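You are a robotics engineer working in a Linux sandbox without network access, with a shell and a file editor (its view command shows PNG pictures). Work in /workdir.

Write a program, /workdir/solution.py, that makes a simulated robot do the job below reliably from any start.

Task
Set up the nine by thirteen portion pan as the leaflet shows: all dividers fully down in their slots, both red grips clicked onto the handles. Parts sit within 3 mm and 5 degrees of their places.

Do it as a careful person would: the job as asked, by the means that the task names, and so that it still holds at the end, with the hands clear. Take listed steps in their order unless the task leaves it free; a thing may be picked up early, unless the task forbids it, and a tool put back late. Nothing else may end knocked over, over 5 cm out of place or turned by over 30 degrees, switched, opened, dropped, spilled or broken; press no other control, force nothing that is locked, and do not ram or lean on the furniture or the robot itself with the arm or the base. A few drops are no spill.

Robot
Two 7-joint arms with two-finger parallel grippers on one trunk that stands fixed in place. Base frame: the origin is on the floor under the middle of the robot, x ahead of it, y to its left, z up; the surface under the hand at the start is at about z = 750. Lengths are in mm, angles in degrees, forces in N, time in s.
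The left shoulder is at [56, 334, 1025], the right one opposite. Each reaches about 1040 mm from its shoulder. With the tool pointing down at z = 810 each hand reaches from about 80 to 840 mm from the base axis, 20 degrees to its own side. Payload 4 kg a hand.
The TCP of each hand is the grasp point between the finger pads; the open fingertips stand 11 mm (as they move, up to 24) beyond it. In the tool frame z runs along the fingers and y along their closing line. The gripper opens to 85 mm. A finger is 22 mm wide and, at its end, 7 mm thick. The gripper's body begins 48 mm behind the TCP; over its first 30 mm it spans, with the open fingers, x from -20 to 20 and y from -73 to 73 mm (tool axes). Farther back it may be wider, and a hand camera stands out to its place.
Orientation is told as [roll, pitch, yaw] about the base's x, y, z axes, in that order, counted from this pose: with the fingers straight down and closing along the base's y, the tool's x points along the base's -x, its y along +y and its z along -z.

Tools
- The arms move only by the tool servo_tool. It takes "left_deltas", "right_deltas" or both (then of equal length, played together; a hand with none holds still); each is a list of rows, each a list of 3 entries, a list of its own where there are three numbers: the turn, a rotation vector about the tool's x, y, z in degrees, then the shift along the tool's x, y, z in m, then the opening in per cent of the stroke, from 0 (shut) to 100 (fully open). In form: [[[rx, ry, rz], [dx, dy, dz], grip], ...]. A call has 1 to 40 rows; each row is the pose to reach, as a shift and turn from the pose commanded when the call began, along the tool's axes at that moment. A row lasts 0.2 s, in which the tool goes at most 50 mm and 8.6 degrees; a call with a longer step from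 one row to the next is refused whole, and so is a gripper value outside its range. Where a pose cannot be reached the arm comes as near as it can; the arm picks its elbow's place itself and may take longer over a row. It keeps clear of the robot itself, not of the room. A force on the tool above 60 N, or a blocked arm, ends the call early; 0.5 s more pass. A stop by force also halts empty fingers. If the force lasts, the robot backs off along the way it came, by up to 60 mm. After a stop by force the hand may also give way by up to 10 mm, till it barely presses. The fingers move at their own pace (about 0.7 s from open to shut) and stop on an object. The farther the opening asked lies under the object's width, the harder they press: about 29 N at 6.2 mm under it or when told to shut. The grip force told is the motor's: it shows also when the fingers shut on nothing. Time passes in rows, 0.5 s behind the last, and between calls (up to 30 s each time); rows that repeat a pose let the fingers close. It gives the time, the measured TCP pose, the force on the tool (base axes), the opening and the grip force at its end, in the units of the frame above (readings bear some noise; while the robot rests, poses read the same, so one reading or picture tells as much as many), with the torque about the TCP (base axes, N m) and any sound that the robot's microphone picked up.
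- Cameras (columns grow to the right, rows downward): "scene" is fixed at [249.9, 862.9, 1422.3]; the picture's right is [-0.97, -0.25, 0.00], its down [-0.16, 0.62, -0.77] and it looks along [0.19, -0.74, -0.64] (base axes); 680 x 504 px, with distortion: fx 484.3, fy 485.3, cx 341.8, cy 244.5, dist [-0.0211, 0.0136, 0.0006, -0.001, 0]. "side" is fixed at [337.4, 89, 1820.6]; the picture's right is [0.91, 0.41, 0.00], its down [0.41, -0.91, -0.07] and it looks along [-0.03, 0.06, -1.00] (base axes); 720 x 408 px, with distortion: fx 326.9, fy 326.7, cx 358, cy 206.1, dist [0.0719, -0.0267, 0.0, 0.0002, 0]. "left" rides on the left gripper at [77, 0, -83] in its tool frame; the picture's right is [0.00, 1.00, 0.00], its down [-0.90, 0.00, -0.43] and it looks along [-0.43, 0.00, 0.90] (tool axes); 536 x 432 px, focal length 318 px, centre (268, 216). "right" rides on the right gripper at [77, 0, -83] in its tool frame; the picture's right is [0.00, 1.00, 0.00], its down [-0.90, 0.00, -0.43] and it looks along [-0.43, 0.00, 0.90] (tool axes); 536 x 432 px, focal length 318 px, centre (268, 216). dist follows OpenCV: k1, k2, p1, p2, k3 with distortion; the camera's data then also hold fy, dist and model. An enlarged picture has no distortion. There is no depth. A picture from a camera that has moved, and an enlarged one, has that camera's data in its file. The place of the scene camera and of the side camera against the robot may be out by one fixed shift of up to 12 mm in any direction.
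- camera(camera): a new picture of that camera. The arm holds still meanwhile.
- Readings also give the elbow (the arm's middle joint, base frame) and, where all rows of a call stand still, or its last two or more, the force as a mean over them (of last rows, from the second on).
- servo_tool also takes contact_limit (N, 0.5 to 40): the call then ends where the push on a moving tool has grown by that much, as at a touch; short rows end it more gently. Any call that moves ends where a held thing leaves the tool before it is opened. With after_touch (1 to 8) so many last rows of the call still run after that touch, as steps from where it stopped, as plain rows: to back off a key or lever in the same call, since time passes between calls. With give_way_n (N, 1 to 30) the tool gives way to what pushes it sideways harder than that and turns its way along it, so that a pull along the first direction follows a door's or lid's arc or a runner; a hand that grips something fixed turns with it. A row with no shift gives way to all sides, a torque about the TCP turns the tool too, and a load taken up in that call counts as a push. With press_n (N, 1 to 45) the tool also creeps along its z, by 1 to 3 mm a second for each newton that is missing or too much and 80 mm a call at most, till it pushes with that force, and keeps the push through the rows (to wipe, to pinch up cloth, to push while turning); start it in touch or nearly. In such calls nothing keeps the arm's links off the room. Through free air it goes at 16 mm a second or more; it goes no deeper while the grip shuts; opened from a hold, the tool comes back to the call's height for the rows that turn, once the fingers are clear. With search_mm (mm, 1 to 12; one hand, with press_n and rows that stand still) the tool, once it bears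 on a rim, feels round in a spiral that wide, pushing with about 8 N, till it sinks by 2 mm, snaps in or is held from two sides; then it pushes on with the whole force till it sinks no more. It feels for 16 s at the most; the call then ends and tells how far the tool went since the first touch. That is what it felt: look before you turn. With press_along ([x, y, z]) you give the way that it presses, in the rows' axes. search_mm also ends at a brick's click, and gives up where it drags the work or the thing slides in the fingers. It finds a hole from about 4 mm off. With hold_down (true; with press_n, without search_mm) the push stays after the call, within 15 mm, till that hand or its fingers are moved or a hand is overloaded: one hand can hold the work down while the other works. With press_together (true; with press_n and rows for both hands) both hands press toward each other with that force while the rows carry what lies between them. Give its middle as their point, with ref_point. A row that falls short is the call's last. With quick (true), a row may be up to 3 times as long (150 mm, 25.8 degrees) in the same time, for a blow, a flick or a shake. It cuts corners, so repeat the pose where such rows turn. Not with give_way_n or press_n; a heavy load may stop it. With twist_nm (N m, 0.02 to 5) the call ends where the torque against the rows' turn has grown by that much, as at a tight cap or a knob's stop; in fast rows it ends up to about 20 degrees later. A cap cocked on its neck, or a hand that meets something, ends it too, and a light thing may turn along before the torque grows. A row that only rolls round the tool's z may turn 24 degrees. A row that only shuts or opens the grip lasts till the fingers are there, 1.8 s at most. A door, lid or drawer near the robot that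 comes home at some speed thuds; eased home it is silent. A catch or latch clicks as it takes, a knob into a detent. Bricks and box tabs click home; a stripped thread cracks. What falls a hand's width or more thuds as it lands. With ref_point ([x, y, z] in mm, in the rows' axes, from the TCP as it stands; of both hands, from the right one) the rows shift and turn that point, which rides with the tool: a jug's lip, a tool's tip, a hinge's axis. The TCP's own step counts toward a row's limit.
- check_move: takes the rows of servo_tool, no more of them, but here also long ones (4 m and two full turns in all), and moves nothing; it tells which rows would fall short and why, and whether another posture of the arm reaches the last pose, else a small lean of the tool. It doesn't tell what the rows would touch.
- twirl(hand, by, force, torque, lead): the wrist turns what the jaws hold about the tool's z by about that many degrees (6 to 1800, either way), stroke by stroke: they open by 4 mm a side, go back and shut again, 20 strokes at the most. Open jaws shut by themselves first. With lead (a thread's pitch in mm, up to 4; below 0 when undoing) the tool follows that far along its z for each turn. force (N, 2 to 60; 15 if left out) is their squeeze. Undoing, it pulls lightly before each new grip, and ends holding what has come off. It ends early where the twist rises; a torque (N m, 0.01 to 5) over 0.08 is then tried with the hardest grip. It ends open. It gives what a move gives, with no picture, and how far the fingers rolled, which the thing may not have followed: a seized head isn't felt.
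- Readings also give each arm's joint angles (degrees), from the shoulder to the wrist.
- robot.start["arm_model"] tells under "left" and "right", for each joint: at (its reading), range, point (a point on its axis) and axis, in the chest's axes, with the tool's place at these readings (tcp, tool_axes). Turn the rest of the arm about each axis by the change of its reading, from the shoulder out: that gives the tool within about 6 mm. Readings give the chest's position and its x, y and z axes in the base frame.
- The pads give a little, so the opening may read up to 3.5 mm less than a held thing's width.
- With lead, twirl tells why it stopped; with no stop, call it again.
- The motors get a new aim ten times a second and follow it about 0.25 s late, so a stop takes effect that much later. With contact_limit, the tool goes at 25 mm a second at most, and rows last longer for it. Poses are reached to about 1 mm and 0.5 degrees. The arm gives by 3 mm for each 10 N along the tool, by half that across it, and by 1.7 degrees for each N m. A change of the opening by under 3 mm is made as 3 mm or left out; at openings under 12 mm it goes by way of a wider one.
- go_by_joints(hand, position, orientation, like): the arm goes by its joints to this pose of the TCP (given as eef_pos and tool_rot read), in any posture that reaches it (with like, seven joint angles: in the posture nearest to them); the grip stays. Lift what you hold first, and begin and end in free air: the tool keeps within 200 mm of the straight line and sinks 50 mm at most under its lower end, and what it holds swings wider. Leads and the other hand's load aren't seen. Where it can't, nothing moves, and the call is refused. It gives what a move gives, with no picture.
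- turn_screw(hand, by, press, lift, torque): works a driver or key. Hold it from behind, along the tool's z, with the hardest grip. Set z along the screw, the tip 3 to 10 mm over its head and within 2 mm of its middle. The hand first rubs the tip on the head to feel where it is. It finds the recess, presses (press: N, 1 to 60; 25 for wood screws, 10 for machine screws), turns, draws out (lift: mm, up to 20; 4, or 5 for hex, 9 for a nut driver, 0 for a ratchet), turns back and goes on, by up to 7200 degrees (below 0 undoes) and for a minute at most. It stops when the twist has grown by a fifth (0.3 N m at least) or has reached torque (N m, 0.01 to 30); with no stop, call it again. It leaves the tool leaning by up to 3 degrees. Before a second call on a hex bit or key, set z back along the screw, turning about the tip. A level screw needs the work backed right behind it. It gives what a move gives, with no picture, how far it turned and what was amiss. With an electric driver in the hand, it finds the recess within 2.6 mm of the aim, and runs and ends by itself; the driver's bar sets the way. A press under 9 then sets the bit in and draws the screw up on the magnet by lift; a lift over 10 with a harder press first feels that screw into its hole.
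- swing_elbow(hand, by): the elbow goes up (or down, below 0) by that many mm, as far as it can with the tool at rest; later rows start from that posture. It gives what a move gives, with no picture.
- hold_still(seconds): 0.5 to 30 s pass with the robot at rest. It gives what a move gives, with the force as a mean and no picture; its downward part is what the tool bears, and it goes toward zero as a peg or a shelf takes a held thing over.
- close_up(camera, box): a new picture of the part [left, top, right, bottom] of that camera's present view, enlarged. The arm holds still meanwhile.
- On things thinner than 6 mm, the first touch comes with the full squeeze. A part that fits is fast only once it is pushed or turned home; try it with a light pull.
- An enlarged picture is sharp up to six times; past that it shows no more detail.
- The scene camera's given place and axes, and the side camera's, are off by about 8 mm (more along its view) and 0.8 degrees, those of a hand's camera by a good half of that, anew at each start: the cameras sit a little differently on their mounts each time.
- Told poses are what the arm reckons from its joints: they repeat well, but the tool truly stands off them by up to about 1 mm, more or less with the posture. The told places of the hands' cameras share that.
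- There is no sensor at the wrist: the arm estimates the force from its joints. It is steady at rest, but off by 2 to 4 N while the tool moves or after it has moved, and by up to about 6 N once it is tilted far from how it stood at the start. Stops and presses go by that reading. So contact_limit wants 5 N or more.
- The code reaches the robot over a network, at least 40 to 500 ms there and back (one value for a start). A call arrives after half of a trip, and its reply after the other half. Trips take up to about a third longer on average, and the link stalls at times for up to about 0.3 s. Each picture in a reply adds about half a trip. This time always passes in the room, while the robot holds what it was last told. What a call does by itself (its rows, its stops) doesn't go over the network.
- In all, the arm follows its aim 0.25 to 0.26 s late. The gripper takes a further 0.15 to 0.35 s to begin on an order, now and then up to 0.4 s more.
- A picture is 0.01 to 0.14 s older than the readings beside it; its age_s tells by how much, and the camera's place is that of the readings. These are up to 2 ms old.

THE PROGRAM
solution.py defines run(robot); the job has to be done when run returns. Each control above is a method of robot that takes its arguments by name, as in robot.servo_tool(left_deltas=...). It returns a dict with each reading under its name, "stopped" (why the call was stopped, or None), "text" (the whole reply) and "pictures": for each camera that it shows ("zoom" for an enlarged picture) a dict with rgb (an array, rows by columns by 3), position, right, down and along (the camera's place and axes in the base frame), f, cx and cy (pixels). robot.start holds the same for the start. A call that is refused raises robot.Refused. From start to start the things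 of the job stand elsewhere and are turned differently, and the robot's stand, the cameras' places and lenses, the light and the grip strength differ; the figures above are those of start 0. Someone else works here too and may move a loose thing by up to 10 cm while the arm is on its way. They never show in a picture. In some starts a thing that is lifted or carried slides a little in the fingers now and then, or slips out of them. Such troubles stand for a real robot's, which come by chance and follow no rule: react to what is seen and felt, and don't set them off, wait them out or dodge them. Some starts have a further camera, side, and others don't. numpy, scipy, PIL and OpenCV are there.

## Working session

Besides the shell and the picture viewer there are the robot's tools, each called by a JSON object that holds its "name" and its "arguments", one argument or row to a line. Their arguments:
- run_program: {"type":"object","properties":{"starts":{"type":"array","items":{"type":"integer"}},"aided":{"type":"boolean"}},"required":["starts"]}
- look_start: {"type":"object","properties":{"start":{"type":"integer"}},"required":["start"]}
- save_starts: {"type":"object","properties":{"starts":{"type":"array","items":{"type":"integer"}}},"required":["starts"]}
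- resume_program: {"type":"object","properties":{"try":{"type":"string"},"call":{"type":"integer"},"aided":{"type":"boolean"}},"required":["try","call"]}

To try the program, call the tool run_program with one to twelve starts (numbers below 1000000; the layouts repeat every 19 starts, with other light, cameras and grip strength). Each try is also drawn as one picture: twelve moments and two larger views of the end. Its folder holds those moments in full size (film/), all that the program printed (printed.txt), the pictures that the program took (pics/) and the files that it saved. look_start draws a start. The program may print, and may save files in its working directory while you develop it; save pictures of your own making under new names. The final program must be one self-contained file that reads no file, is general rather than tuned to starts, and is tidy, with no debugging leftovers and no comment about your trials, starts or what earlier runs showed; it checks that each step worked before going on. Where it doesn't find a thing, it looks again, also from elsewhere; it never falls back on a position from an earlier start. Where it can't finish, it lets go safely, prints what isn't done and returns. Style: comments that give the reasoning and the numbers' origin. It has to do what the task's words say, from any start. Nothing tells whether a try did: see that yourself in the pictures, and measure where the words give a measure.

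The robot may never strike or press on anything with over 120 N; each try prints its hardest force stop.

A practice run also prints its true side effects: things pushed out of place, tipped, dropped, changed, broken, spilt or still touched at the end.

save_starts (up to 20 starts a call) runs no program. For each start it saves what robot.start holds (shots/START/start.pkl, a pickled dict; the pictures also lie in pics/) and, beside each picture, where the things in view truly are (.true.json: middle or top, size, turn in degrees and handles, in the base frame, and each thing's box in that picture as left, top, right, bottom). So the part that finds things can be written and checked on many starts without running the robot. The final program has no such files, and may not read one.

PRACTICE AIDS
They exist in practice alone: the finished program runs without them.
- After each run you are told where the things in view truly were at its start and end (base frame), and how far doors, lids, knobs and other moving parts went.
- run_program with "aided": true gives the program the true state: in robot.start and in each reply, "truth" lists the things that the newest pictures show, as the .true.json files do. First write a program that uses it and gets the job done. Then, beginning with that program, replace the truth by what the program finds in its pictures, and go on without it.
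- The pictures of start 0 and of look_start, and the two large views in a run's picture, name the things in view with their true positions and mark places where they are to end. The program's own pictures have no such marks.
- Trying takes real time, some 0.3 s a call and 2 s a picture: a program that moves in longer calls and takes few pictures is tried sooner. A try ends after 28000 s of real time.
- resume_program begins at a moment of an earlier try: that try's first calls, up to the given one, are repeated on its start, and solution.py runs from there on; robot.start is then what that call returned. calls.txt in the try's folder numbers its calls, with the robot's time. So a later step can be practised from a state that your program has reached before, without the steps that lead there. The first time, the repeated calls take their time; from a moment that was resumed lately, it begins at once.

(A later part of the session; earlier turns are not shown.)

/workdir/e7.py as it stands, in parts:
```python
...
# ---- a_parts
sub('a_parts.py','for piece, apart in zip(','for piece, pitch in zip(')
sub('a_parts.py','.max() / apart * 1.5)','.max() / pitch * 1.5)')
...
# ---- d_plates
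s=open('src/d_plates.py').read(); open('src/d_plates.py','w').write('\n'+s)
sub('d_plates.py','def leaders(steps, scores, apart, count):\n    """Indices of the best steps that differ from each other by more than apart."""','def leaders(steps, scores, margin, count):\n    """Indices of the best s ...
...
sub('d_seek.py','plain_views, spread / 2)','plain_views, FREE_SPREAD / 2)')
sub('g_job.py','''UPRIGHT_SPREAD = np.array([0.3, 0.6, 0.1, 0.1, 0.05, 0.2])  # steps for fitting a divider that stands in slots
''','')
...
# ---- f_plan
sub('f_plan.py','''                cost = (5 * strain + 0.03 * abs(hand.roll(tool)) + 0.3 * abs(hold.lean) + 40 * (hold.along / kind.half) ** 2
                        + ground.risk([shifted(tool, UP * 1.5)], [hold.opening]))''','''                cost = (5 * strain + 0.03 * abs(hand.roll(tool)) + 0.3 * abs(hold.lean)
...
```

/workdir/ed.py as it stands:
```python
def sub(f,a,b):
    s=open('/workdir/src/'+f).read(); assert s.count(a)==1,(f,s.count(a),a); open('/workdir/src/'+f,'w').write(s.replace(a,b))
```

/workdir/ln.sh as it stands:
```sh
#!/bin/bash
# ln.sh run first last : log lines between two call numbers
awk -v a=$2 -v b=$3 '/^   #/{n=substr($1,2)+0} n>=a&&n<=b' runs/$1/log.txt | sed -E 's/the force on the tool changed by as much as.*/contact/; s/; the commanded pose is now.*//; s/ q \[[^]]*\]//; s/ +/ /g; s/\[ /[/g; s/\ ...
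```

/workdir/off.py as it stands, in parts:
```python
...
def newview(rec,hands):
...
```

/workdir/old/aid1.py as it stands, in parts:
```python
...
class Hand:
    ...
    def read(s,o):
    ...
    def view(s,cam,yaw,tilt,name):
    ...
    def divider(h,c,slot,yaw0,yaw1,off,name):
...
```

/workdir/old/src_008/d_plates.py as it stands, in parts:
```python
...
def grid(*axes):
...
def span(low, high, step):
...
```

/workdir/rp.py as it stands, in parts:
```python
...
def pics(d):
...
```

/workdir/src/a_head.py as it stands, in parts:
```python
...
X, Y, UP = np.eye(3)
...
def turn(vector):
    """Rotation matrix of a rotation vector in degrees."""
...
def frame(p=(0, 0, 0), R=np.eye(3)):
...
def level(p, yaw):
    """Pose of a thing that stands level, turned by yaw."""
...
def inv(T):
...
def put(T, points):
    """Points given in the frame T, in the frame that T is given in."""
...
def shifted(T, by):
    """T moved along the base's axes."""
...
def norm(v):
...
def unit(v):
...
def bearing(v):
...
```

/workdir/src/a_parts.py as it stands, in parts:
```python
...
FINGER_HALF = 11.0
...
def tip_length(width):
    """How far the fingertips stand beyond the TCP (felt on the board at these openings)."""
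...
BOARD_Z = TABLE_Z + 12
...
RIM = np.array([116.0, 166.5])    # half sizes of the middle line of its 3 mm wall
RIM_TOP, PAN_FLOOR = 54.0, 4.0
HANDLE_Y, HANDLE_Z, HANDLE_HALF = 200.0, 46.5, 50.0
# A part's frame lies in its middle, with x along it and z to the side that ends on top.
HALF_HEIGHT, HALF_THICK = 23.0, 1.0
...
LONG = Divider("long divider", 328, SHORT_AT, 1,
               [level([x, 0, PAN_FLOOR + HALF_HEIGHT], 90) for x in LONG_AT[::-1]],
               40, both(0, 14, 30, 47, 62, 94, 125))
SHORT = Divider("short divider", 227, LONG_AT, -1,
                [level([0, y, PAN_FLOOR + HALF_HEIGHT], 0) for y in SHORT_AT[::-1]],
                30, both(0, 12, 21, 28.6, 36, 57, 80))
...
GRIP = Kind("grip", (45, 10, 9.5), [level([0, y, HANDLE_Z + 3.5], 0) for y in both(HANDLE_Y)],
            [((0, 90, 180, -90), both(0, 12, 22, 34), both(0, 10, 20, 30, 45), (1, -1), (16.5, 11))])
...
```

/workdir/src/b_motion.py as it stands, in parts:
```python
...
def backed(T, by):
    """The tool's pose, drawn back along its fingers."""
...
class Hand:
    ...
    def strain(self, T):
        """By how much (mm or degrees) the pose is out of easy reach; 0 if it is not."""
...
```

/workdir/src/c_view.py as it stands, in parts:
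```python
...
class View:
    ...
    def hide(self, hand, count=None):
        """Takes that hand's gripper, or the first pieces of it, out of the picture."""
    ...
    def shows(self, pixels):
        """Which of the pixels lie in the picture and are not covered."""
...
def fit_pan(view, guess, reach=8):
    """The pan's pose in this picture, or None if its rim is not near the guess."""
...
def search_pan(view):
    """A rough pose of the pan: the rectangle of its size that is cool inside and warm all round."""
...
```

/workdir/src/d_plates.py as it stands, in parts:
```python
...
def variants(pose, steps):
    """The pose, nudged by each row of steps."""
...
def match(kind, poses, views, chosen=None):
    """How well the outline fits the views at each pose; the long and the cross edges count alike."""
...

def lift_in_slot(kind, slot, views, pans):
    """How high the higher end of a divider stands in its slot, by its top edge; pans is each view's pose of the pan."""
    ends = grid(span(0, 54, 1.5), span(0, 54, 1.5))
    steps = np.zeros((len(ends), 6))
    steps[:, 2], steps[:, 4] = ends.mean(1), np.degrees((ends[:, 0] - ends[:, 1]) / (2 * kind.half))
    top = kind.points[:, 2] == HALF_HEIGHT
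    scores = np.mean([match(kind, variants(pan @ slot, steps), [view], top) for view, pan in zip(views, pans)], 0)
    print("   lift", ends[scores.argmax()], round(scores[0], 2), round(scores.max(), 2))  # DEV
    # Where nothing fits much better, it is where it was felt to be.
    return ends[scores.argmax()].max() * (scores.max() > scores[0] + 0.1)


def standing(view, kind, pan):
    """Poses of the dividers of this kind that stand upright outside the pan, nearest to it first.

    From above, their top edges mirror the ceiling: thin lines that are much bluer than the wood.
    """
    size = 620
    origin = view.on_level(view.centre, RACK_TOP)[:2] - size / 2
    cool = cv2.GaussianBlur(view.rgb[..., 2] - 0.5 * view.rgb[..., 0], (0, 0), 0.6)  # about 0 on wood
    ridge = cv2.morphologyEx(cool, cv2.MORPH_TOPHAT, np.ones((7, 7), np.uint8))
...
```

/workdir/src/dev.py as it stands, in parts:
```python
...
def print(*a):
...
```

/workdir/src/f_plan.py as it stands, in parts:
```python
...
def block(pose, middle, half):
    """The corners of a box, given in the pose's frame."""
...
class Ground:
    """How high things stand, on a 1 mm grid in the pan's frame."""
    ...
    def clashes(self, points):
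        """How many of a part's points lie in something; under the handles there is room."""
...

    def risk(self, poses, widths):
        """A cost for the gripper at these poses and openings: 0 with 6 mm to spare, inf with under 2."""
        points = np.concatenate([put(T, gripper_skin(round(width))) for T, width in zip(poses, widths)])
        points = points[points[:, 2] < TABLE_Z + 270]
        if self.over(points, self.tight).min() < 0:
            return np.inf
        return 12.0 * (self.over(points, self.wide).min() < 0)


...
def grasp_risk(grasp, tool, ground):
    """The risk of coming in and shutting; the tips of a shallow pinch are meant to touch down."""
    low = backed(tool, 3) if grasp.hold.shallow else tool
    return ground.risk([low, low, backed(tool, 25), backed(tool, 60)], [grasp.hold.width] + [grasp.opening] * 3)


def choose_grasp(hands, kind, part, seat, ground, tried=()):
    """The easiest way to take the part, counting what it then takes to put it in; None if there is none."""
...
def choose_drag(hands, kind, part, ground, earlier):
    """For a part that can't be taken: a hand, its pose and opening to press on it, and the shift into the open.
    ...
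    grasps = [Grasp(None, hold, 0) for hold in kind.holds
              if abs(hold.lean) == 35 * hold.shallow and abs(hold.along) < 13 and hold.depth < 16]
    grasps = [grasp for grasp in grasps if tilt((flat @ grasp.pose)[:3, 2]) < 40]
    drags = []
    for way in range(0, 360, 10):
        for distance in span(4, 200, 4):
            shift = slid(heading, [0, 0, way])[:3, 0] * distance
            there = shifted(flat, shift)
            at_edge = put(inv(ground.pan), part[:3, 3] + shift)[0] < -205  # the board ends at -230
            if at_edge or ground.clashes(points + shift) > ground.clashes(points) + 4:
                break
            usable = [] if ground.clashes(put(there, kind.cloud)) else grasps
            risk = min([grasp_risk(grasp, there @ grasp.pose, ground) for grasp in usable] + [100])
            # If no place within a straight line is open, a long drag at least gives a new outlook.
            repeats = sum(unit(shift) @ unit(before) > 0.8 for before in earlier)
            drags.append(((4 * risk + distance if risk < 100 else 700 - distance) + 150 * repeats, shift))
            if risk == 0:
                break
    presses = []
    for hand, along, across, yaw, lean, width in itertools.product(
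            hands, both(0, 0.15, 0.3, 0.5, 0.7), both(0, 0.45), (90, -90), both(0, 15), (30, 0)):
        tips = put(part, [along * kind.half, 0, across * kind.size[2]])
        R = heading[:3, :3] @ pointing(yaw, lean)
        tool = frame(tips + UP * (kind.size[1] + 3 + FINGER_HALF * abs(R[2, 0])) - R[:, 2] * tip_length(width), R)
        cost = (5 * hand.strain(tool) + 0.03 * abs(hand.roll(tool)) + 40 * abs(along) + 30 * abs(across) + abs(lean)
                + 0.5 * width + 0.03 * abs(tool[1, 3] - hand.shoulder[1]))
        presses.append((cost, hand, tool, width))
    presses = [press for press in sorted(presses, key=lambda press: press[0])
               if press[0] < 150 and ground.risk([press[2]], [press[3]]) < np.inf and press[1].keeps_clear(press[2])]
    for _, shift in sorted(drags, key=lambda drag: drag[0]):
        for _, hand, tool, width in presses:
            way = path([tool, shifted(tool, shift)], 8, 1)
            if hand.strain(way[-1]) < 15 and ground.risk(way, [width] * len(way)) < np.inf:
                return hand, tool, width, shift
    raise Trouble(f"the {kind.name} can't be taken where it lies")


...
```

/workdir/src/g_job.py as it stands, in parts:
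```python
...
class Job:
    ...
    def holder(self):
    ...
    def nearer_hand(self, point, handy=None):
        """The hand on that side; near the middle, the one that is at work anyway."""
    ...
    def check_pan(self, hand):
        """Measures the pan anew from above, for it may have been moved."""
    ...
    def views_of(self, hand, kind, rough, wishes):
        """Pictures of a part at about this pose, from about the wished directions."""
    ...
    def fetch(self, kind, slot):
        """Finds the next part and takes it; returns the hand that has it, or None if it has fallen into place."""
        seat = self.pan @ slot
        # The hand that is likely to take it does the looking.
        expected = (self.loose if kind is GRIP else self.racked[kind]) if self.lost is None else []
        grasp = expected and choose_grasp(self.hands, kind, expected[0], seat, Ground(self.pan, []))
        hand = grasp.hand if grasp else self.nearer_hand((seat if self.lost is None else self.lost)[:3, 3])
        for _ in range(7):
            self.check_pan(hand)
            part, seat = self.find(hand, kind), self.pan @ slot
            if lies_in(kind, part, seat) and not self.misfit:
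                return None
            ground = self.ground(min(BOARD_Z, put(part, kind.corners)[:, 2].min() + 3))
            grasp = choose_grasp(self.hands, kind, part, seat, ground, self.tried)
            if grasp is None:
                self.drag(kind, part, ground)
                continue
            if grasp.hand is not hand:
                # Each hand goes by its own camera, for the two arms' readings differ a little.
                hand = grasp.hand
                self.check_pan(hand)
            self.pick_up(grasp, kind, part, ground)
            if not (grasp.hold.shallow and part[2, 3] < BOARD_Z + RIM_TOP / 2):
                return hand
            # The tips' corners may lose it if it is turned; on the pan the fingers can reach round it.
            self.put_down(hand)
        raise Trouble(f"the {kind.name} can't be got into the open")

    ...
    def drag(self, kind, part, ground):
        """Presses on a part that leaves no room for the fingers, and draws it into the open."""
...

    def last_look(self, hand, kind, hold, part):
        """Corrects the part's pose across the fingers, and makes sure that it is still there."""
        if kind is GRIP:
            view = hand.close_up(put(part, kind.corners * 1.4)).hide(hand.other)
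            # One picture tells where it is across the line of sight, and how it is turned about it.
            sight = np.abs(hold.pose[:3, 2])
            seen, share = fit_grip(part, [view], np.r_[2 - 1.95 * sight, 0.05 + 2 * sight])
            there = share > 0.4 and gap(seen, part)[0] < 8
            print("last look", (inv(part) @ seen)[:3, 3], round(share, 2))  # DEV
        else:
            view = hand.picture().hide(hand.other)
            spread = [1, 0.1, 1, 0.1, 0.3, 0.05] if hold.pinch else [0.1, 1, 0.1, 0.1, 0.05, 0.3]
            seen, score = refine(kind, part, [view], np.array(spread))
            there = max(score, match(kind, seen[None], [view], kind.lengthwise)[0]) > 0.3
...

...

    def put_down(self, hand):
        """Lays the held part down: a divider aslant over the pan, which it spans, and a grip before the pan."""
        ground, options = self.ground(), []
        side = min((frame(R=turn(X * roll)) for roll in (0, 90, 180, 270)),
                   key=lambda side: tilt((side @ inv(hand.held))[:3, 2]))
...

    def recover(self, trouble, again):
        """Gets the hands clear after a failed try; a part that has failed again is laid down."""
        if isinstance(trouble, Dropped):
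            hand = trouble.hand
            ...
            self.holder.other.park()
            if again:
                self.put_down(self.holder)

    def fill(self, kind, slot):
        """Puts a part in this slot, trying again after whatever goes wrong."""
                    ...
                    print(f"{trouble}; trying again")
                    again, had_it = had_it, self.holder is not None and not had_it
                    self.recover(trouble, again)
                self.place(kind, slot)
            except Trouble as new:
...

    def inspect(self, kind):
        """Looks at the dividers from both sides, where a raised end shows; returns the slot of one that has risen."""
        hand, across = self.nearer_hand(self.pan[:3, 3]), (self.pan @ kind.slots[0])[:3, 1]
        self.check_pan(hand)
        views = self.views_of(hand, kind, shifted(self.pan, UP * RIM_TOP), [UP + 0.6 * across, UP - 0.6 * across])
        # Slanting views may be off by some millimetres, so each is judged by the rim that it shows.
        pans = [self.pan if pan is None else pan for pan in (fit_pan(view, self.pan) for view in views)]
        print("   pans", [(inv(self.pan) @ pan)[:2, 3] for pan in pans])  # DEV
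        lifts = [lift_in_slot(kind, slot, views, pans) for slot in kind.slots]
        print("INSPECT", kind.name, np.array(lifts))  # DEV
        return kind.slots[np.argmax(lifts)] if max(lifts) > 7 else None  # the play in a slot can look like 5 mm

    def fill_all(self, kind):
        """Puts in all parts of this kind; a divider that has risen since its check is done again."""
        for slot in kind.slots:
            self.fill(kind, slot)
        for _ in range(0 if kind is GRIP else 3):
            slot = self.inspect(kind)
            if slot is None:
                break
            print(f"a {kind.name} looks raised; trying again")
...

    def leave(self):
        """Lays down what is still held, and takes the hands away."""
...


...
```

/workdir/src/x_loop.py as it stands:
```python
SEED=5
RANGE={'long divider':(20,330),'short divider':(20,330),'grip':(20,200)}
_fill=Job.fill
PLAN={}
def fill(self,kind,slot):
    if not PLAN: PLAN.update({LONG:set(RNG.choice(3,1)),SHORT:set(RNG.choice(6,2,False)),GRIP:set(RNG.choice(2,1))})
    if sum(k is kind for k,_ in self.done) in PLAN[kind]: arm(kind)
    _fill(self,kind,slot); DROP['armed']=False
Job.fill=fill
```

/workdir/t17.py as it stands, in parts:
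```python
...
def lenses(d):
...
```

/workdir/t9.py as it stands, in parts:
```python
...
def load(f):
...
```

```bash
cd /workdir && awk '/^   #/{n=$1} /^(SEEN|DRAG|PICK short|FORCED)|again/{print n, $0}' runs/024_start131/log.txt | sed -E "s/ divider//; s/'//g; s/ +/ /g; s/\[ /[/g" | sed -n 8,50p | cut -c1-120; grep -E "^   lift|^   pans|INSPECT" runs/024_start134/log.txt | sed -n 6,13p
```

```text
#274 a short slipped out of the right hand; trying again
#294 SEEN short [-115.7 -419.5 -2.2] x [1. 0. 0.] z [0. -1. -0.] 0.57 err [-6 -20 -33] tilt 4
#306 SEEN short [-109.3 -311.7 26.2] x [-1. -0. 0.] z [-0. 0.8 0.6] 0.69 err [0 1 0] tilt 55
#306 PICK short right [487.1 -216.6 788.2] {roll: 0, along: 21, lean: 0, depth: 25, skew: -15}
#338 PICK short right [487.6 -243. 793. ] {roll: 0, along: -21, lean: 0, depth: 25, skew: 0}
#377 PICK short right [488.9 -273.2 793. ] {roll: 0, along: 21, lean: 0, depth: 25, skew: 0}
#384 FORCED DROP row 5 of 12
#385 a short slipped out of the right hand; trying again
#405 SEEN short [-45.2 -205. 1.3] x [1. -0.1 -0. ] z [0.1 1. -0. ] 0.76 err [0 2 0] tilt 90
#405 DRAG right [56.7 -30. -16.7] 0 [91.9 -4.8 0. ]
#429 SEEN short [48. -206.2 1.8] x [-1. 0. 0.] z [0. 1. -0.] 0.79 err [0 2 1] tilt 90
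#429 DRAG right [-79.4 30. -16.8] 0 [-79.9 3.8 0. ]
#453 SEEN short [-34.7 -200.1 1.6] x [1. -0. 0.] z [0. 1. -0.] 0.76 err [0 1 1] tilt 90
#453 DRAG right [-56.7 -28. -10.5] 0 [9.5 7.3 0. ]
#477 SEEN short [-29. -195.5 1.5] x [1. -0. -0.] z [0. 1. -0.] 0.75 err [1 2 0] tilt 90
#477 DRAG right [-56.8 -28. -0.4] 0 [-15.9 -12.1 0. ]
#501 SEEN short [-46.8 -207.7 1.8] x [-1. 0. -0.] z [0. 1. 0.] 0.77 err [1 1 1] tilt 90
#501 DRAG right [34. 30.1 -6.1] 0 [-17.8 16.1 0. ]
#525 SEEN short [-57.9 -193.9 1.7] x [-1. 0. -0.] z [0. 1. 0.] 0.76 err [1 1 1] tilt 90
#525 DRAG right [56.7 28. 0.1] 0 [14.7 -13.6 0. ]
#549 SEEN short [-40.9 -208.5 2. ] x [-1. 0. -0.] z [0. 1. -0.] 0.77 err [1 2 1] tilt 90
#549 DRAG right [56.7 30. -6.3] 0 [3.4 15.6 0. ]
#556 the short cant be got into the open; trying again
#574 SEEN short [-36.6 -195. 1.8] x [1. -0. 0.] z [0. 1. 0.] 0.75 err [0 1 1] tilt 90
#574 DRAG right [-56.7 -28. 0.1] 0 [-2.6 -11.7 0. ]
#598 SEEN short [-38.5 -206.4 1.7] x [-1. 0. -0.] z [0. 1. -0.] 0.76 err [0 2 1] tilt 90
#598 DRAG right [-34.1 30. -16.7] 0 [87.9 -3.4 0. ]
#624 SEEN short [51.2 -207.3 2. ] x [-1. 0. 0.] z [0. 1. -0.] 0.8 err [0 1 1] tilt 90
#624 DRAG right [-79.4 30. -16.8] 0 [-107.9 3.6 0. ]
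#648 SEEN short [-59.8 -201.6 1.5] x [1. -0. 0.] z [0. 1. -0.] 0.77 err [1 2 0] tilt 90
#648 DRAG right [-34. -28. -10.6] 0 [12.6 9.9 0. ]
#672 SEEN short [-53.1 -195.1 1.6] x [-1. 0. -0.] z [0. 1. -0.] 0.77 err [1 2 1] tilt 90
#672 DRAG right [34. 28. -0.3] 0 [-15.7 -12.3 0. ]
#697 SEEN short [-69.3 -206.9 1.6] x [1. -0. 0.] z [0. 1. 0.] 0.78 err [1 1 1] tilt 90
#697 DRAG right [-17. -30. -6.1] 0 [-12.5 15.6 0. ]
#721 SEEN short [-76.6 -193.4 2. ] x [1. -0. 0.] z [0. 1. 0.] 0.77 err [0 2 1] tilt 90
#721 DRAG right [-33.9 -28. 0.5] 0 [14.8 -13.4 0. ]
#728 the short cant be got into the open; trying again
#746 SEEN short [-59.7 -205.8 1.1] x [-1. 0. 0.] z [0. 1. -0.] 0.76 err [0 1 0] tilt 90
#746 DRAG right [34.1 28. -0.2] 0 [2.5 11.7 0. ]
#770 SEEN short [-55.5 -194.1 1.5] x [1. -0. 0.] z [0. 1. -0.] 0.76 err [0 2 0] tilt 90
#770 DRAG right [-34. -28. -0.4] 0 [-2.6 -11.7 0. ]
#794 SEEN short [-57.9 -207.4 1.7] x [-1. 0. -0.] z [0. 1. 0.] 0.77 err [0 2 1] tilt 90
   pans [array([0.1, 1. ]), array([-0.1, -1. ])]
   lift [7.5 4.5] 0.64 0.78
   lift [3. 3.] 0.74 0.77
   lift [0.  1.5] 0.74 0.81
   lift [0. 0.] 0.79 0.79
   lift [0. 0.] 0.78 0.78
   lift [3. 6.] 0.66 0.84
INSPECT short divider [7.5 0.  0.  0.  0.  6. ]
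```

View /workdir/runs/024_start131/film.png

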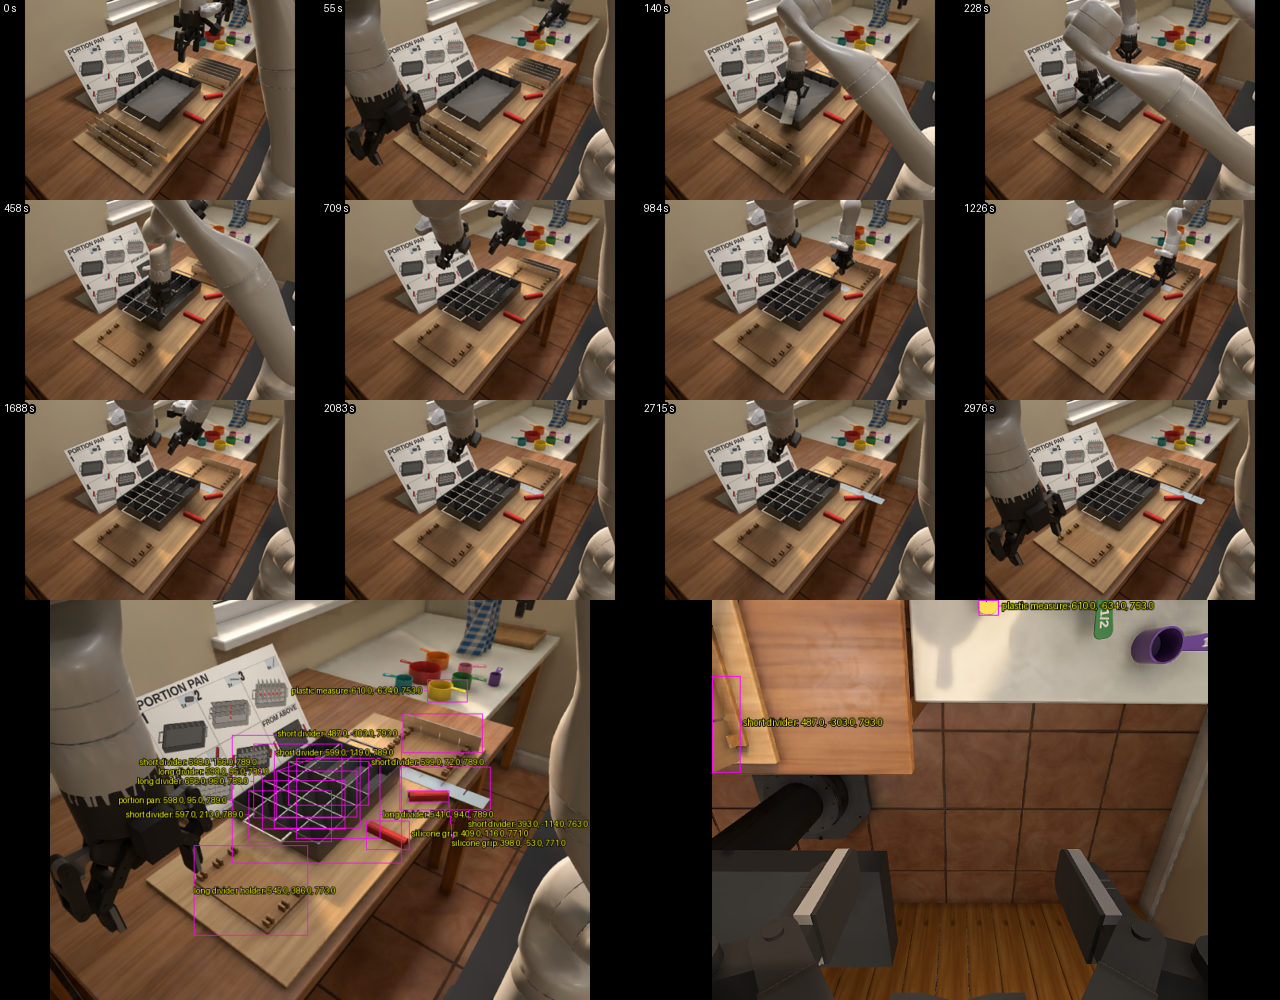

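```bash
cd /workdir && ls runs/024_start131/plan*.pkl | head -8; cat t28.py | head -40; grep -n "plan" t2[0-9].py t3*.py | head; awk '/^   #/{n=$1} /^(SEEN|DRAG|PICK short|FORCED)|again/{print n, $0}' runs/024_start131/log.txt | sed -E "s/ divider//; s/'//g; s/ +/ /g; s/\[ /[/g" | sed -n 51,80p | cut -c1-90
```

```text
runs/024_start131/plan0061.pkl
runs/024_start131/plan0077.pkl
runs/024_start131/plan0306.pkl
runs/024_start131/plan0405.pkl
runs/024_start131/plan0429.pkl
runs/024_start131/plan0453.pkl
runs/024_start131/plan0477.pkl
runs/024_start131/plan0501.pkl
import pickle,numpy as np,cv2
D=pickle.load(open('v/red.pkl','rb'))
H=np.zeros((2,400,400)); rows=[]
for x in D:
    rgb=cv2.GaussianBlur(x['rgb'].astype(np.float32),(0,0),0.8)
    top=np.zeros(rgb.shape[:2],np.uint8); cv2.fillConvexPoly(top,cv2.convexHull(x['top'].astype(np.int32)),1)
    hull=np.zeros(rgb.shape[:2],np.uint8); cv2.fillConvexPoly(hull,cv2.convexHull(x['hull'].astype(np.int32)),1)
    inner=cv2.erode(hull,np.ones((25,25),np.uint8))&x['open']; outer=(1-cv2.dilate(hull,np.ones((31,31),np.uint8)))&x['open']
    t=rgb[(top&x['open'])>0]
    if len(t): rows.append((x['d'],x['n'],np.median(t,0)))
    for k,m in enumerate((inner,outer)):
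        p=rgb[m>0]; p=p[p[:,0]>40]
        g=np.clip(p[:,1]/p[:,0],0,0.999); b=np.clip(p[:,2]/p[:,0],0,.999)
        np.add.at(H[k],((b*400).astype(int),(g*400).astype(int)),1)
im=np.zeros((400,400,3),np.uint8)
im[...,2]=np.clip(np.log1p(H[0])*35,0,255); im[...,1]=np.clip(np.log1p(H[1])*25,0,255)
im=cv2.resize(im,None,fx=2,fy=2,interpolation=cv2.INTER_NEAREST)
for k in range(0,800,80): cv2.line(im,(k,0),(k,800),(90,60,60)); cv2.line(im,(0,k),(800,k),(90,60,60))
cv2.imwrite('v/a.png',im)
rows.sort(key=lambda r:-r[2][1]/r[2][0])
for r in rows[:25]: print(r[0],r[1],r[2].round(),(r[2][1:]/r[2][0]).round(2))
t23.py:3:def plan(f,show=False):
t23.py:16:    for f in sorted(glob.glob(sys.argv[1])): plan(f)
t25.py:4:    run,n=f.split('/')[1],int(f[-8:-4]); pf=f'runs/{run}/plan{n:04d}.pkl'
t3.py:14:        t=time.time(); f,sc=fit_in_plane(LONG,pl,[v]); t=time.time()-t
#794 DRAG right [-56.9 30.1 -16.2] 0 [107.9 -3.9 0. ]
#819 SEEN short [51.4 -210.1 1.9] x [1. -0. 0.] z [0. 1. -0.] 0.81 err [1 2 1] tilt 90
#819 DRAG right [79.5 -30. -16.7] 0 [-147.9 4.6 0. ]
#843 SEEN short [-98.3 -201.8 1.6] x [-1. 0. -0.] z [0. 1. -0.] 0.79 err [1 2 1] tilt 90
#843 DRAG right [-0. 28. -0.3] 0 [12.5 10. 0. ]
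#867 SEEN short [-85.9 -192.6 1.8] x [1. -0. 0.] z [0. 1. 0.] 0.78 err [1 2 1] tilt 90
#867 DRAG right [0. -28. 0.4] 0 [-18.6 -15.1 0. ]
#892 SEEN short [-102.3 -206.4 2.1] x [-1. 0. -0.] z [0. 1. 0.] 0.78 err [1 1 1] tilt 90
#892 DRAG right [-0. 28. 0.3] 0 [2.4 11.8 0. ]
#899 the short cant be got into the open; trying again
#916 SEEN short [-97.7 -193. 1.7] x [-1. 0. 0.] z [0. 1. 0.] 0.78 err [0 1 1] tilt 90
#916 DRAG right [0.1 28. 0.1] 0 [15.2 -13. 0. ]
#940 SEEN short [-84.7 -201.2 1.8] x [-1. 0. -0.] z [0. 1. 0.] 0.78 err [0 1 1] tilt 90
#940 DRAG right [-0. 28. -10.3] 0 [-12.2 10.3 0. ]
#965 SEEN short [-93.6 -191.5 1.7] x [1. -0. -0.] z [0. 1. -0.] 0.78 err [0 1 1] tilt 90
#965 DRAG right [-0. -28. -0.1] 0 [-2.8 -15.7 0. ]
#990 SEEN short [-96.4 -208.5 1.5] x [1. -0. -0.] z [0. 1. -0.] 0.79 err [1 1 0] tilt 90
#990 DRAG right [-0. -28. -0.5] 0 [-108. 1. 0.]
#1014 SEEN short [-204.5 -204.9 1.6] x [1. -0. 0.] z [0. 1. 0.] 0.87 err [0 2 1] tilt 90
#1014 DRAG right [-79.4 -28. 0. ] 0 [200. -1.5 0. ]
#1037 SEEN short [-206.5 -204.7 1.4] x [-1. -0. -0.] z [-0. 1. 0.] 0.87 err [0 2 0] tilt 9
#1037 DRAG right [79.4 28. 0.2] 0 [200. 0.5 0. ]
#1060 SEEN short [-208.3 -204.8 1.4] x [-1. -0. -0.] z [-0. 1. -0.] 0.88 err [1 2 0] tilt 
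#1060 DRAG right [79.4 28. -0. ] 0 [200. 0.9 0. ]
#1065 the short cant be got into the open; trying again
#1082 SEEN short [-209.5 -204.9 1.5] x [1. -0. 0.] z [0. 1. -0.] 0.88 err [0 2 1] tilt 90
#1082 the short cant be taken where it lies; trying again
#1100 SEEN short [-209.4 -204.7 1.2] x [1. -0. 0.] z [0. 1. -0.] 0.87 err [0 2 0] tilt 90
#1100 the short cant be taken where it lies; trying again
#1118 SEEN short [-209.6 -204.9 1.5] x [1. -0. 0.] z [0. 1. -0.] 0.87 err [0 2 0] tilt 90
```

```bash
cd /workdir && cat t23.py; ./ln.sh 024_start131 1014 1022 150; python rp.py 3 536 024_start131:421,425,1010
```

```text
from t19 import *
KIND={'long divider':LONG,'short divider':SHORT,'grip':GRIP}
def plan(f,show=False):
    d=pickle.load(open(f,'rb')); kind=KIND[d['kind']]; part=d['part']; pan=d['pan']
    if d['giver']: return
    t=time.process_time()
    G=Ground(pan,d['blocks'],min(BOARD_Z,put(part,kind.corners)[:,2].min()+3))
    g=choose_grasp([L,Rr],kind,part,d['seat'],G,[]); h=g and g.hold
    out=g and (g.hand.name[0],'roll',h.roll,'along',h.along,'lean',h.lean,'depth',h.depth,'skew',round(g.skew),'risk',grasp_risk(g,part@g.pose,G))
    if not g:
        try: hand,tool,w,sh=choose_drag([L,Rr],kind,part,G,[]); out=('DRAG',hand.name[0],put(inv(part),tool[:3,3]+tool[:3,2]*24).round(),w,sh.round())
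        except Trouble as e: out=e
    if show or not g or h.shallow: print(f[5:-4].replace('_start','/'),kind.name[0],put(inv(pan),part[:3,3]).round().astype(int),'yaw',round(wrap(bearing(part[:3,0]),180)),'pitch',round(np.degrees(np.arcsin(part[2,0]))),'up',round(tilt(-part[:3,2])),*(out if isinstance(out,tuple) else [out]),round(time.process_time()-t,1),flush=True)
s,o=replies('017_start114'); L,Rr=hands_at(s,o[2])
if __name__=='__main__':
    for f in sorted(glob.glob(sys.argv[1])): plan(f)
 #1014 camera right 
SEEN short divider [-204.5 -204.9 1.6] x [1. -0. 0.] z [0. 1. 0.] 0.87 err [0 2 1] tilt 90
DRAG right [-79.4 -28. 0. ] 0 [200. -1.5 0. ]
 #1015 2458s r [418.2 -600.9 1059.5] [0 0 180] F [1 1 2] w 85.3 
 #1016 2464s r [317.2 -112.1 851.1] [0 0 -91] F [-1 0 0] w 0.0 
 #1017 2465s r [317.4 -111.6 810.4] [0 0 -90] F [-1 -1 0] w 0.0 
 #1018 2470s r [317.6 -111.7 771.4] [0 0 -90] F [1 1 2] w 0.0 cl6 
 #1019 2471s r [317.2 -111.6 830.9] [0 0 -90] F [0 0 -3] w 0.0 
 #1020 2476s r [534.3 65.3 1033.1] [0 25 180] F [-3 0 0] w 85.0 
 #1021 camera right 
pan moved [0. -0.1] -0.02
 #1022 2480s r [441.4 -300.9 1037.2] [0 25 180] F [0 -1 1] w 85.0 
```

View /workdir/v/a.png

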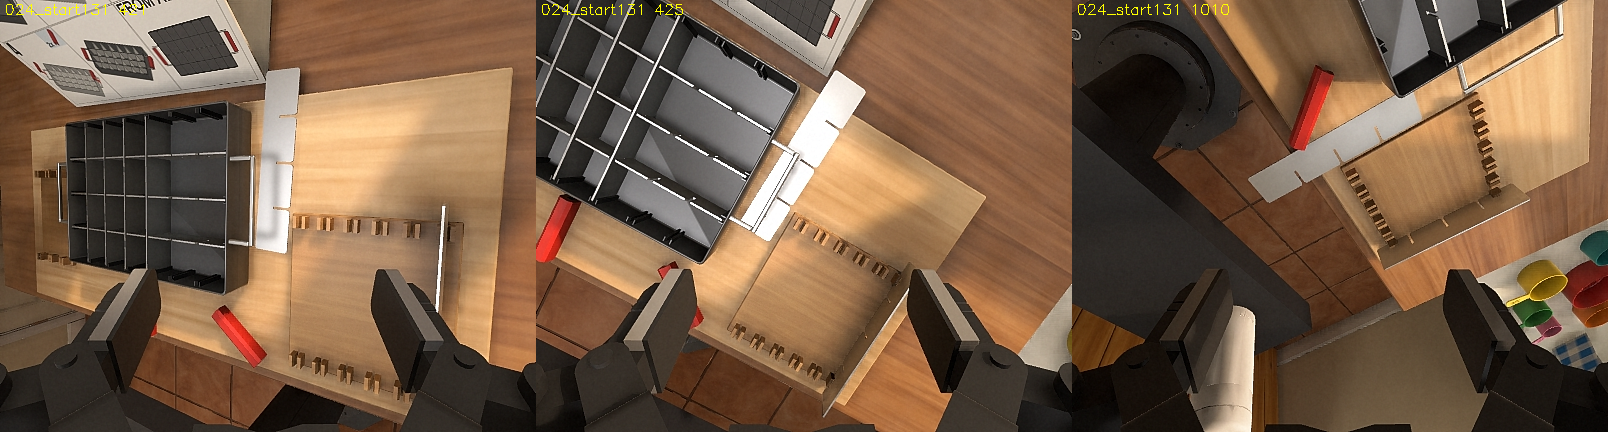

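```bash
cd /workdir && cat > t37.py <<'EOF'
from t23 import *
d=pickle.load(open('runs/024_start131/plan0405.pkl','rb')); pan=d['pan']
isgrip=lambda b: abs(norm(b[0]-b[4])-90)<1 and abs(norm(b[0]-b[2])-20)<1
blocks=[b for b in d['blocks'] if not isgrip(b)]; print(len(blocks),len(d['blocks']))
rng=np.random.default_rng(0)
def sim(kind,part,blocks,seat):
    drags=[]; out=[]
    for k in range(7):
        G=Ground(pan,blocks,BOARD_Z); g=choose_grasp([L,Rr],kind,part,seat,G,[])
        if g: return out+['GRASP',g.hold.along,g.hold.lean]
        try: r=choose_drag([L,Rr],kind,part,G,drags)
        except Trouble as e: return out+[str(e)]
        sh=r[3]; drags.append(sh)
        for _ in range(30):
            new=shifted(part,sh*rng.uniform(.9,1.05)+np.r_[rng.normal(0,1.5,2),0]); new=frame(new[:3,3],turn(UP*rng.normal(0,1.2))@new[:3,:3])
            if not G.clashes(put(new,kind.cloud)): break
        part=new; out.append(put(inv(pan),part[:3,3])[:2].round().astype(int).tolist())
    return out+['FAIL']
for x,y,yaw in [(-45,-205,-3),(48,-206,0),(-100,-210,0),(-60,-193,0),(-20,-200,2),(-130,-208,0),(-204,-205,0)]:
    t=time.time(); print((x,y,yaw),sim(SHORT,pan@level([x,y,1.5],yaw)@frame(R=turn(X*90)),blocks,d['seat']),round(time.time()-t),flush=True)
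EOF
python t37.py
```

```text
28 30
(-45, -205, -3) [[-196, -196], 'GRASP', -18, -35] 11
(48, -206, 0) [[-156, -204], [-156, -193], [-152, -194], [-152, -192], 'GRASP', -12, 35] 30
(-100, -210, 0) [[-131, -193], [-127, -194], [-125, -190], 'GRASP', -18, 35] 26
(-60, -193, 0) [[-196, -191], 'GRASP', -18, 35] 11
(-20, -200, 2) [[-197, -204], 'GRASP', -18, -15] 10
(-130, -208, 0) [[-125, -193], 'GRASP', -26, 35] 11
(-204, -205, 0) ['GRASP', -12, -25] 4
```

```bash
cd /workdir && python - <<'EOF'
from ed import sub
s=open('src/d_plates.py').read()
a=s.index("def lift_in_slot"); b=s.index("def standing(")
s=s[:a]+'''def looks_raised(kind, slot, views, pans):
    """By how much a divider's top edge fits better with an end raised than down in its slot.

    pans is the pan's pose as each of the views shows it.
    """
    ends = grid(span(0, 54, 1.5), span(0, 54, 1.5))
    steps = np.zeros((len(ends), 6))
    steps[:, 2], steps[:, 4] = ends.mean(1), np.degrees((ends[:, 0] - ends[:, 1]) / (2 * kind.half))
    top = kind.points[:, 2] == HALF_HEIGHT
    scores = np.mean([match(kind, variants(pan @ slot, steps), [view], top) for view, pan in zip(views, pans)], 0)
    down = ends.max(1) < 7  # its play in the slot can look like that much
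    return scores[~down].max() - scores[down].max()


'''+s[b:]
open('src/d_plates.py','w').write(s)
sub('g_job.py', """        print("   pans", [(inv(self.pan) @ pan)[:2, 3] for pan in pans])  # DEV
        lifts = [lift_in_slot(kind, slot, views, pans) for slot in kind.slots]
        print("INSPECT", kind.name, np.array(lifts))  # DEV
        return kind.slots[np.argmax(lifts)] if max(lifts) > 7 else None  # the play in a slot can look like 5 mm
""", """        doubts = [looks_raised(kind, slot, views, pans) for slot in kind.slots]
        print("INSPECT", kind.name, 100 * np.array(doubts))  # DEV
        return kind.slots[np.argmax(doubts)] if max(doubts) > 0.04 else None
""")
# ---- make room
sub('g_job.py', """            if grasp is None:
                self.drag(kind, part, ground)
                continue
""", """            if grasp is None:
                if kind is GRIP or not self.drags or not self.clear_lane(part):
                    self.drag(kind, part, ground)
                continue
""")
sub('g_job.py', """    def last_look(self""", """    def clear_lane(self, divider):
        \"\"\"Lays a grip aside that is in line with a stray divider, as that can only be drawn out lengthwise.\"\"\"
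        lane = level(divider[:3, 3], bearing(divider[:3, 0]))
        for grip in self.loose:
            # Half a grip, half the divider and a finger make 80 mm.
            if abs(put(inv(lane), grip[:3, 3])[1]) < 95:
                print("CLEAR LANE", put(inv(self.pan), grip[:3, 3]))  # DEV
                self.lost = grip
                if self.fetch(GRIP, GRIP.slots[0]):
                    self.put_down(self.holder, [block(lane, [0, 0, 0], [500, 100, 80])])
                self.lost, self.drags = divider, []
                return True
        return False

    def last_look(self""")
sub('g_job.py', """    def put_down(self, hand):
        \"\"\"Lays the held part down: a divider aslant over the pan, which it spans, and a grip before the pan.\"\"\"
        ground, options = self.ground(), []
""", """    def put_down(self, hand, keep_free=()):
        \"\"\"Lays the held part down: a divider aslant over the pan, which it spans, and a grip before the pan.\"\"\"
        ground, options = Ground(self.pan, [*self.blocks(), *keep_free]), []
""")
sub('g_job.py', """                    again, had_it = had_it, self.holder is not None and not had_it
                    self.recover(trouble, again)
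""", """                    again, had_it = had_it, self.holder is not None and not had_it
                    self.recover(trouble, kind, again)
""")
sub('g_job.py', """    def recover(self, trouble, again):
        \"\"\"Gets the hands clear after a failed try; a part that has failed again is laid down.\"\"\"
""", """    def recover(self, trouble, kind, again):
        \"\"\"Gets the hands clear after a failed try; a part that has failed again, or is not due, is laid down.\"\"\"
""")
sub('g_job.py', """            if again:
                self.put_down""", """            if again or self.holder.load is not kind:
                self.put_down""")
# ---- the board's edge
sub('a_parts.py', """RIM_TOP, PAN_FLOOR = 54.0, 4.0
""", """RIM_TOP, PAN_FLOOR = 54.0, 4.0
BOARD_FRONT = -230.0              # x of the board's near edge, where the table ends as well
""")
sub('f_plan.py', """    def risk(self, poses, widths):
""", """    def bears(self, point):
        \"\"\"Whether fingertips may press down here; past the board's edge they would tip a part off it.\"\"\"
        return put(inv(self.pan), point)[0] > BOARD_FRONT + FINGER_HALF + 3

    def risk(self, poses, widths):
""")
sub('f_plan.py', """    low = backed(tool, 3) if grasp.hold.shallow else tool
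""", """    if grasp.hold.shallow and not ground.bears(put(tool, UP * tip_length(grasp.opening))):
        return np.inf
    low = backed(tool, 3) if grasp.hold.shallow else tool
""")
sub('f_plan.py', """            at_edge = put(inv(ground.pan), part[:3, 3] + shift)[0] < -205  # the board ends at -230
""", """            at_edge = put(inv(ground.pan), part[:3, 3] + shift)[0] < BOARD_FRONT + 30
""")
sub('f_plan.py', """        presses.append((cost, hand, tool, width))
""", """        if ground.bears(tips):
            presses.append((cost, hand, tool, width))
""")
sub('f_plan.py', """            if hand.strain(way[-1]) < 15 and ground.risk(way, [width] * len(way)) < np.inf:
""", """            if (hand.strain(way[-1]) < 15 and ground.bears(put(way[-1], UP * tip_length(width)))
                    and ground.risk(way, [width] * len(way)) < np.inf):
""")
EOF
cat > t36.py <<'EOF'
from t17 import *
res={}
for d in sorted(glob.glob('runs/02[2-9]_*')):
    d=d[5:]; P=pics(d); hands=lenses(d); recent=[]
    for l in open(f'runs/{d}/log.txt'):
        m=re.match(r'\s+#(\d+) camera',l)
        if m: recent.append(int(m[1]))
        if l.startswith('INSPECT'):
            K=LONG if 'long' in l else SHORT
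            vs=[newview(P[k],hands).hide(hands['left' if P[k][0]=='right' else 'right']) for k in recent[-3:]]
            pan=fit_pan(vs[0],search_pan(vs[0])); vs=vs[1:]
            pans=[fit_pan(v,pan) for v in vs]
            if any(p is None for p in pans): print(d,'no pan'); pans=[pan if p is None else p for p in pans]
            for s in K.slots:
                for h in (0,8,12,20,40):
                    r=looks_raised(K,s@frame(-UP*h/2,turn(Y*np.degrees(h/2/K.half))),vs,pans)
                    res.setdefault((K.name,h),[]).append(r)
                    if h==0 and r>0.02: print(d,K.name,round(r,3))
for k,r in res.items(): print(k,len(r),np.percentile(r,[0,10,50,90,100]))
EOF
python t36.py; python t37.py
```

```text
024_start134 short divider 0.023
024_start134 short divider 0.021
024_start134 short divider 0.021
('long divider', 0) 45 [-0.19 -0.17 -0.1  -0.06 -0.04]
('long divider', 8) 45 [-0.1  -0.07 -0.03  0.01  0.04]
('long divider', 12) 45 [-0.05 -0.02  0.01  0.05  0.08]
('long divider', 20) 45 [0.04 0.09 0.17 0.26 0.28]
('long divider', 40) 45 [0.17 0.24 0.42 0.5  0.53]
('short divider', 0) 108 [-0.21 -0.17 -0.1  -0.02  0.02]
('short divider', 8) 108 [-0.07 -0.05 -0.02  0.03  0.07]
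('short divider', 12) 108 [-0.03 -0.01  0.03  0.07  0.12]
('short divider', 20) 108 [0.1  0.14 0.21 0.26 0.48]
('short divider', 40) 108 [0.25 0.34 0.44 0.51 0.66]
28 30
(-45, -205, -3) [[-180, -197], 'GRASP', -26, 35] 10
(48, -206, 0) [[-156, -204], [-156, -193], [-152, -194], [-152, -192], 'GRASP', -12, 35] 28
(-100, -210, 0) [[-131, -193], [-127, -194], [-125, -190], 'GRASP', -18, 35] 23
(-60, -193, 0) [[-188, -191], 'GRASP', -12, 35] 11
(-20, -200, 2) [[-151, -202], [-80, -197], [-72, -201], [-82, -191], [-126, -192], 'GRASP', -12, 35] 32
(-130, -208, 0) [[-128, -194], [-151, -189], 'GRASP', -12, 35] 16
(-204, -205, 0) ['GRASP', -18, 35] 3
```

```bash
cd /workdir && cat > t38.py <<'EOF'
from t17 import *
res={}
def scores(kind,slot,views,pans):
    ends = grid(span(0, 54, 1.5), span(0, 54, 1.5))
    steps = np.zeros((len(ends), 6))
    steps[:, 2], steps[:, 4] = ends.mean(1), np.degrees((ends[:, 0] - ends[:, 1]) / (2 * kind.half))
    top = kind.points[:, 2] == HALF_HEIGHT
    S=np.array([match(kind, variants(pan @ slot, steps), [view], top) for view, pan in zip(views, pans)])
    f=np.array([abs(unit(put(inv(pan@slot),v.eye))[1]) for v,pan in zip(views,pans)])
    return ends,S,f
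for d in sorted(glob.glob('runs/02[2-9]_*')):
    d=d[5:]; P=pics(d); hands=lenses(d); recent=[]; first=True
    for l in open(f'runs/{d}/log.txt'):
        m=re.match(r'\s+#(\d+) camera',l)
        if m: recent.append(int(m[1]))
        if l.startswith('INSPECT'):
            K=LONG if 'long' in l else SHORT
            vs=[newview(P[k],hands).hide(hands['left' if P[k][0]=='right' else 'right']) for k in recent[-3:]]
            pan=fit_pan(vs[0],search_pan(vs[0])); vs=vs[1:]
            pans=[fit_pan(v,pan) for v in vs]
            for i,s in enumerate(K.slots):
                real=d=='023_start127' and K is SHORT and i==4 and first
                for h in (0,8,12,20):
                    ends,S,f=scores(K,s@frame(-UP*h/2,turn(Y*np.degrees(h/2/K.half))),vs,pans)
                    for p in (0,1,2):
                        sc=np.average(S,0,f**p)
                        for lim in (3.5,5):
                            dn=ends.max(1)<lim; r=sc[~dn].max()-sc[dn].max()
                            res.setdefault((p,lim,'real' if real else h),[]).append(r) if not real or h==0 else 0
            if K is SHORT: first=False
for p in (0,1,2):
  for lim in (3.5,5):
    print(p,lim,'seated max',np.percentile(res[p,lim,0],[90,100]),'real',np.round(res[p,lim,'real'],2),*[(h,np.percentile(res[p,lim,h],[10,50])) for h in (8,12,20)])
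EOF
python t38.py
```

```text
0 3.5 seated max [0.01 0.13] real [0.05] (8, array([-0.02,  0.01])) (12, array([0.03, 0.09])) (20, array([0.19, 0.27]))
0 5 seated max [-0.01  0.08] real [0.01] (8, array([-0.04, -0.  ])) (12, array([0.  , 0.05])) (20, array([0.16, 0.23]))
1 3.5 seated max [0.02 0.13] real [0.05] (8, array([-0.02,  0.01])) (12, array([0.04, 0.1 ])) (20, array([0.23, 0.33]))
1 5 seated max [-0.01  0.13] real [0.01] (8, array([-0.04, -0.01])) (12, array([0.01, 0.05])) (20, array([0.19, 0.28]))
2 3.5 seated max [0.03 0.13] real [0.05] (8, array([-0.02,  0.01])) (12, array([0.04, 0.11])) (20, array([0.25, 0.35]))
2 5 seated max [-0.01  0.13] real [0.01] (8, array([-0.04, -0.01])) (12, array([0.01, 0.06])) (20, array([0.21, 0.3 ]))
```

```bash
cd /workdir && python - <<'EOF'
from ed import sub
sub('d_plates.py', """    \"\"\"By how much a divider's top edge fits better with an end raised than down in its slot.

    pans is the pan's pose as each of the views shows it.
    \"\"\"
""", """    \"\"\"Whether a divider's top edge fits plainly better with an end raised; pans is the pan's pose in each view.\"\"\"
""")
sub('d_plates.py', """    down = ends.max(1) < 7  # its play in the slot can look like that much
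    return scores[~down].max() - scores[down].max()
""", """    print("   lift", ends[scores.argmax()], round(scores[0], 2), round(scores.max(), 2))  # DEV
    # Its play in the slot can look like up to 7 mm.
    return ends[scores.argmax()].max() > 7 and scores.max() > scores[0] + 0.1
""")
s=open('src/g_job.py').read()
a=s.index("    def inspect(self"); b=s.index("    def leave(self")
s=s[:a]+'''    def inspect(self, kind):
        """Looks at the dividers from both sides, where a raised end shows; returns the slots of the doubtful ones."""
        hand, across = self.nearer_hand(self.pan[:3, 3]), (self.pan @ kind.slots[0])[:3, 1]
        self.check_pan(hand)
        views = self.views_of(hand, kind, shifted(self.pan, UP * RIM_TOP), [UP + 0.6 * across, UP - 0.6 * across])
        # Slanting views may be off by some millimetres, so each is judged by the rim that it shows.
        pans = [self.pan if pan is None else pan for pan in (fit_pan(view, self.pan) for view in views)]
        return [slot for slot in kind.slots if looks_raised(kind, slot, views, pans)]

    def fill_all(self, kind):
        """Puts in all parts of this kind; a divider that seems to have risen since its check is done again."""
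        for slot in kind.slots:
            self.fill(kind, slot)
        for slot in [] if kind is GRIP else self.inspect(kind):
            print(f"a {kind.name} looks raised; trying again")
            self.done = [entry for entry in self.done if entry[1] is not slot]
            self.lost = self.pan @ slot
            self.fill(kind, slot)

'''+s[b:]
open('src/g_job.py','w').write(s)
EOF
./build.sh x_dump.py x_force.py x_loop.py; cat src/x_pinch.py | head -30
```

```text
2306 solution.py


def true_part(job, hand, kind, near):
    job.look(hand, near + [-20, 0, 260])
    t = min((t for t in SPY.truth if t['name'] == kind.name), key=lambda t: norm(t['centre'] - near))
    return level([*t['centre'][:2], near[2]], t['yaw']) @ frame(R=turn(X * 90)), t

def run(robot):
    job = Job(robot); job.survey()
    kind = SHORT if int(robot.start['right_eef_pos'][0]) % 2 else LONG
    hand = job.fetch(kind, kind.slots[0]); hand.other.park()
    home = put(job.pan, [-60, 500 if kind is LONG else -550, -11])
    spot = level(home + UP * 18, 0) @ frame(R=turn(X * 45))
    spot = min((spot, spot @ HALF_TURN), key=lambda s: hand.strain(s @ inv(hand.held)) + .01 * abs(hand.roll(s @ inv(hand.held))))
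    hand.travel(shifted(spot, UP * 30) @ inv(hand.held)); hand.move(shifted(hand.aim, -UP * 32), step=3, contact_limit=6)
    hand.load = None; hand.move(opening=20); hand.move(backed(hand.aim, 60)); hand.park()
    near = home.copy()
    def tool_for(part, lean, depth=2, width=None):
        holds = [Hold(kind.size, r, 0, lean, f, depth, width) for r in (90, -90) for f in (1, -1)]
        hold = min((h for h in holds if tilt((part @ h.pose)[:3, 2]) < 60), key=lambda h: hand.strain(part @ h.pose) + .01 * abs(hand.roll(part @ h.pose)))
        return part @ hold.pose
    trials = [(lean, mode, target) for target in (0, 44) for lean in (0, 6, 12, 22, 35) for mode in ('p5', 'p2', 'none', 'p12') if target == 0 or mode == 'p5']
    for lean, mode, target in trials:
        try:
            part, t = true_part(job, hand, kind, near)
            near = part[:3, 3]
            tool = tool_for(part, lean)
            hand.travel(backed(tool, 20), opening=56, rest=2)
            free = hand.move(backed(tool, -8), step=2, contact_limit=7); z0 = hand.pose[2, 3] - tool[2, 3]; f0 = hand.reading('wrist_force')[2]
            if mode == 'none': hand.move(opening=target)
```

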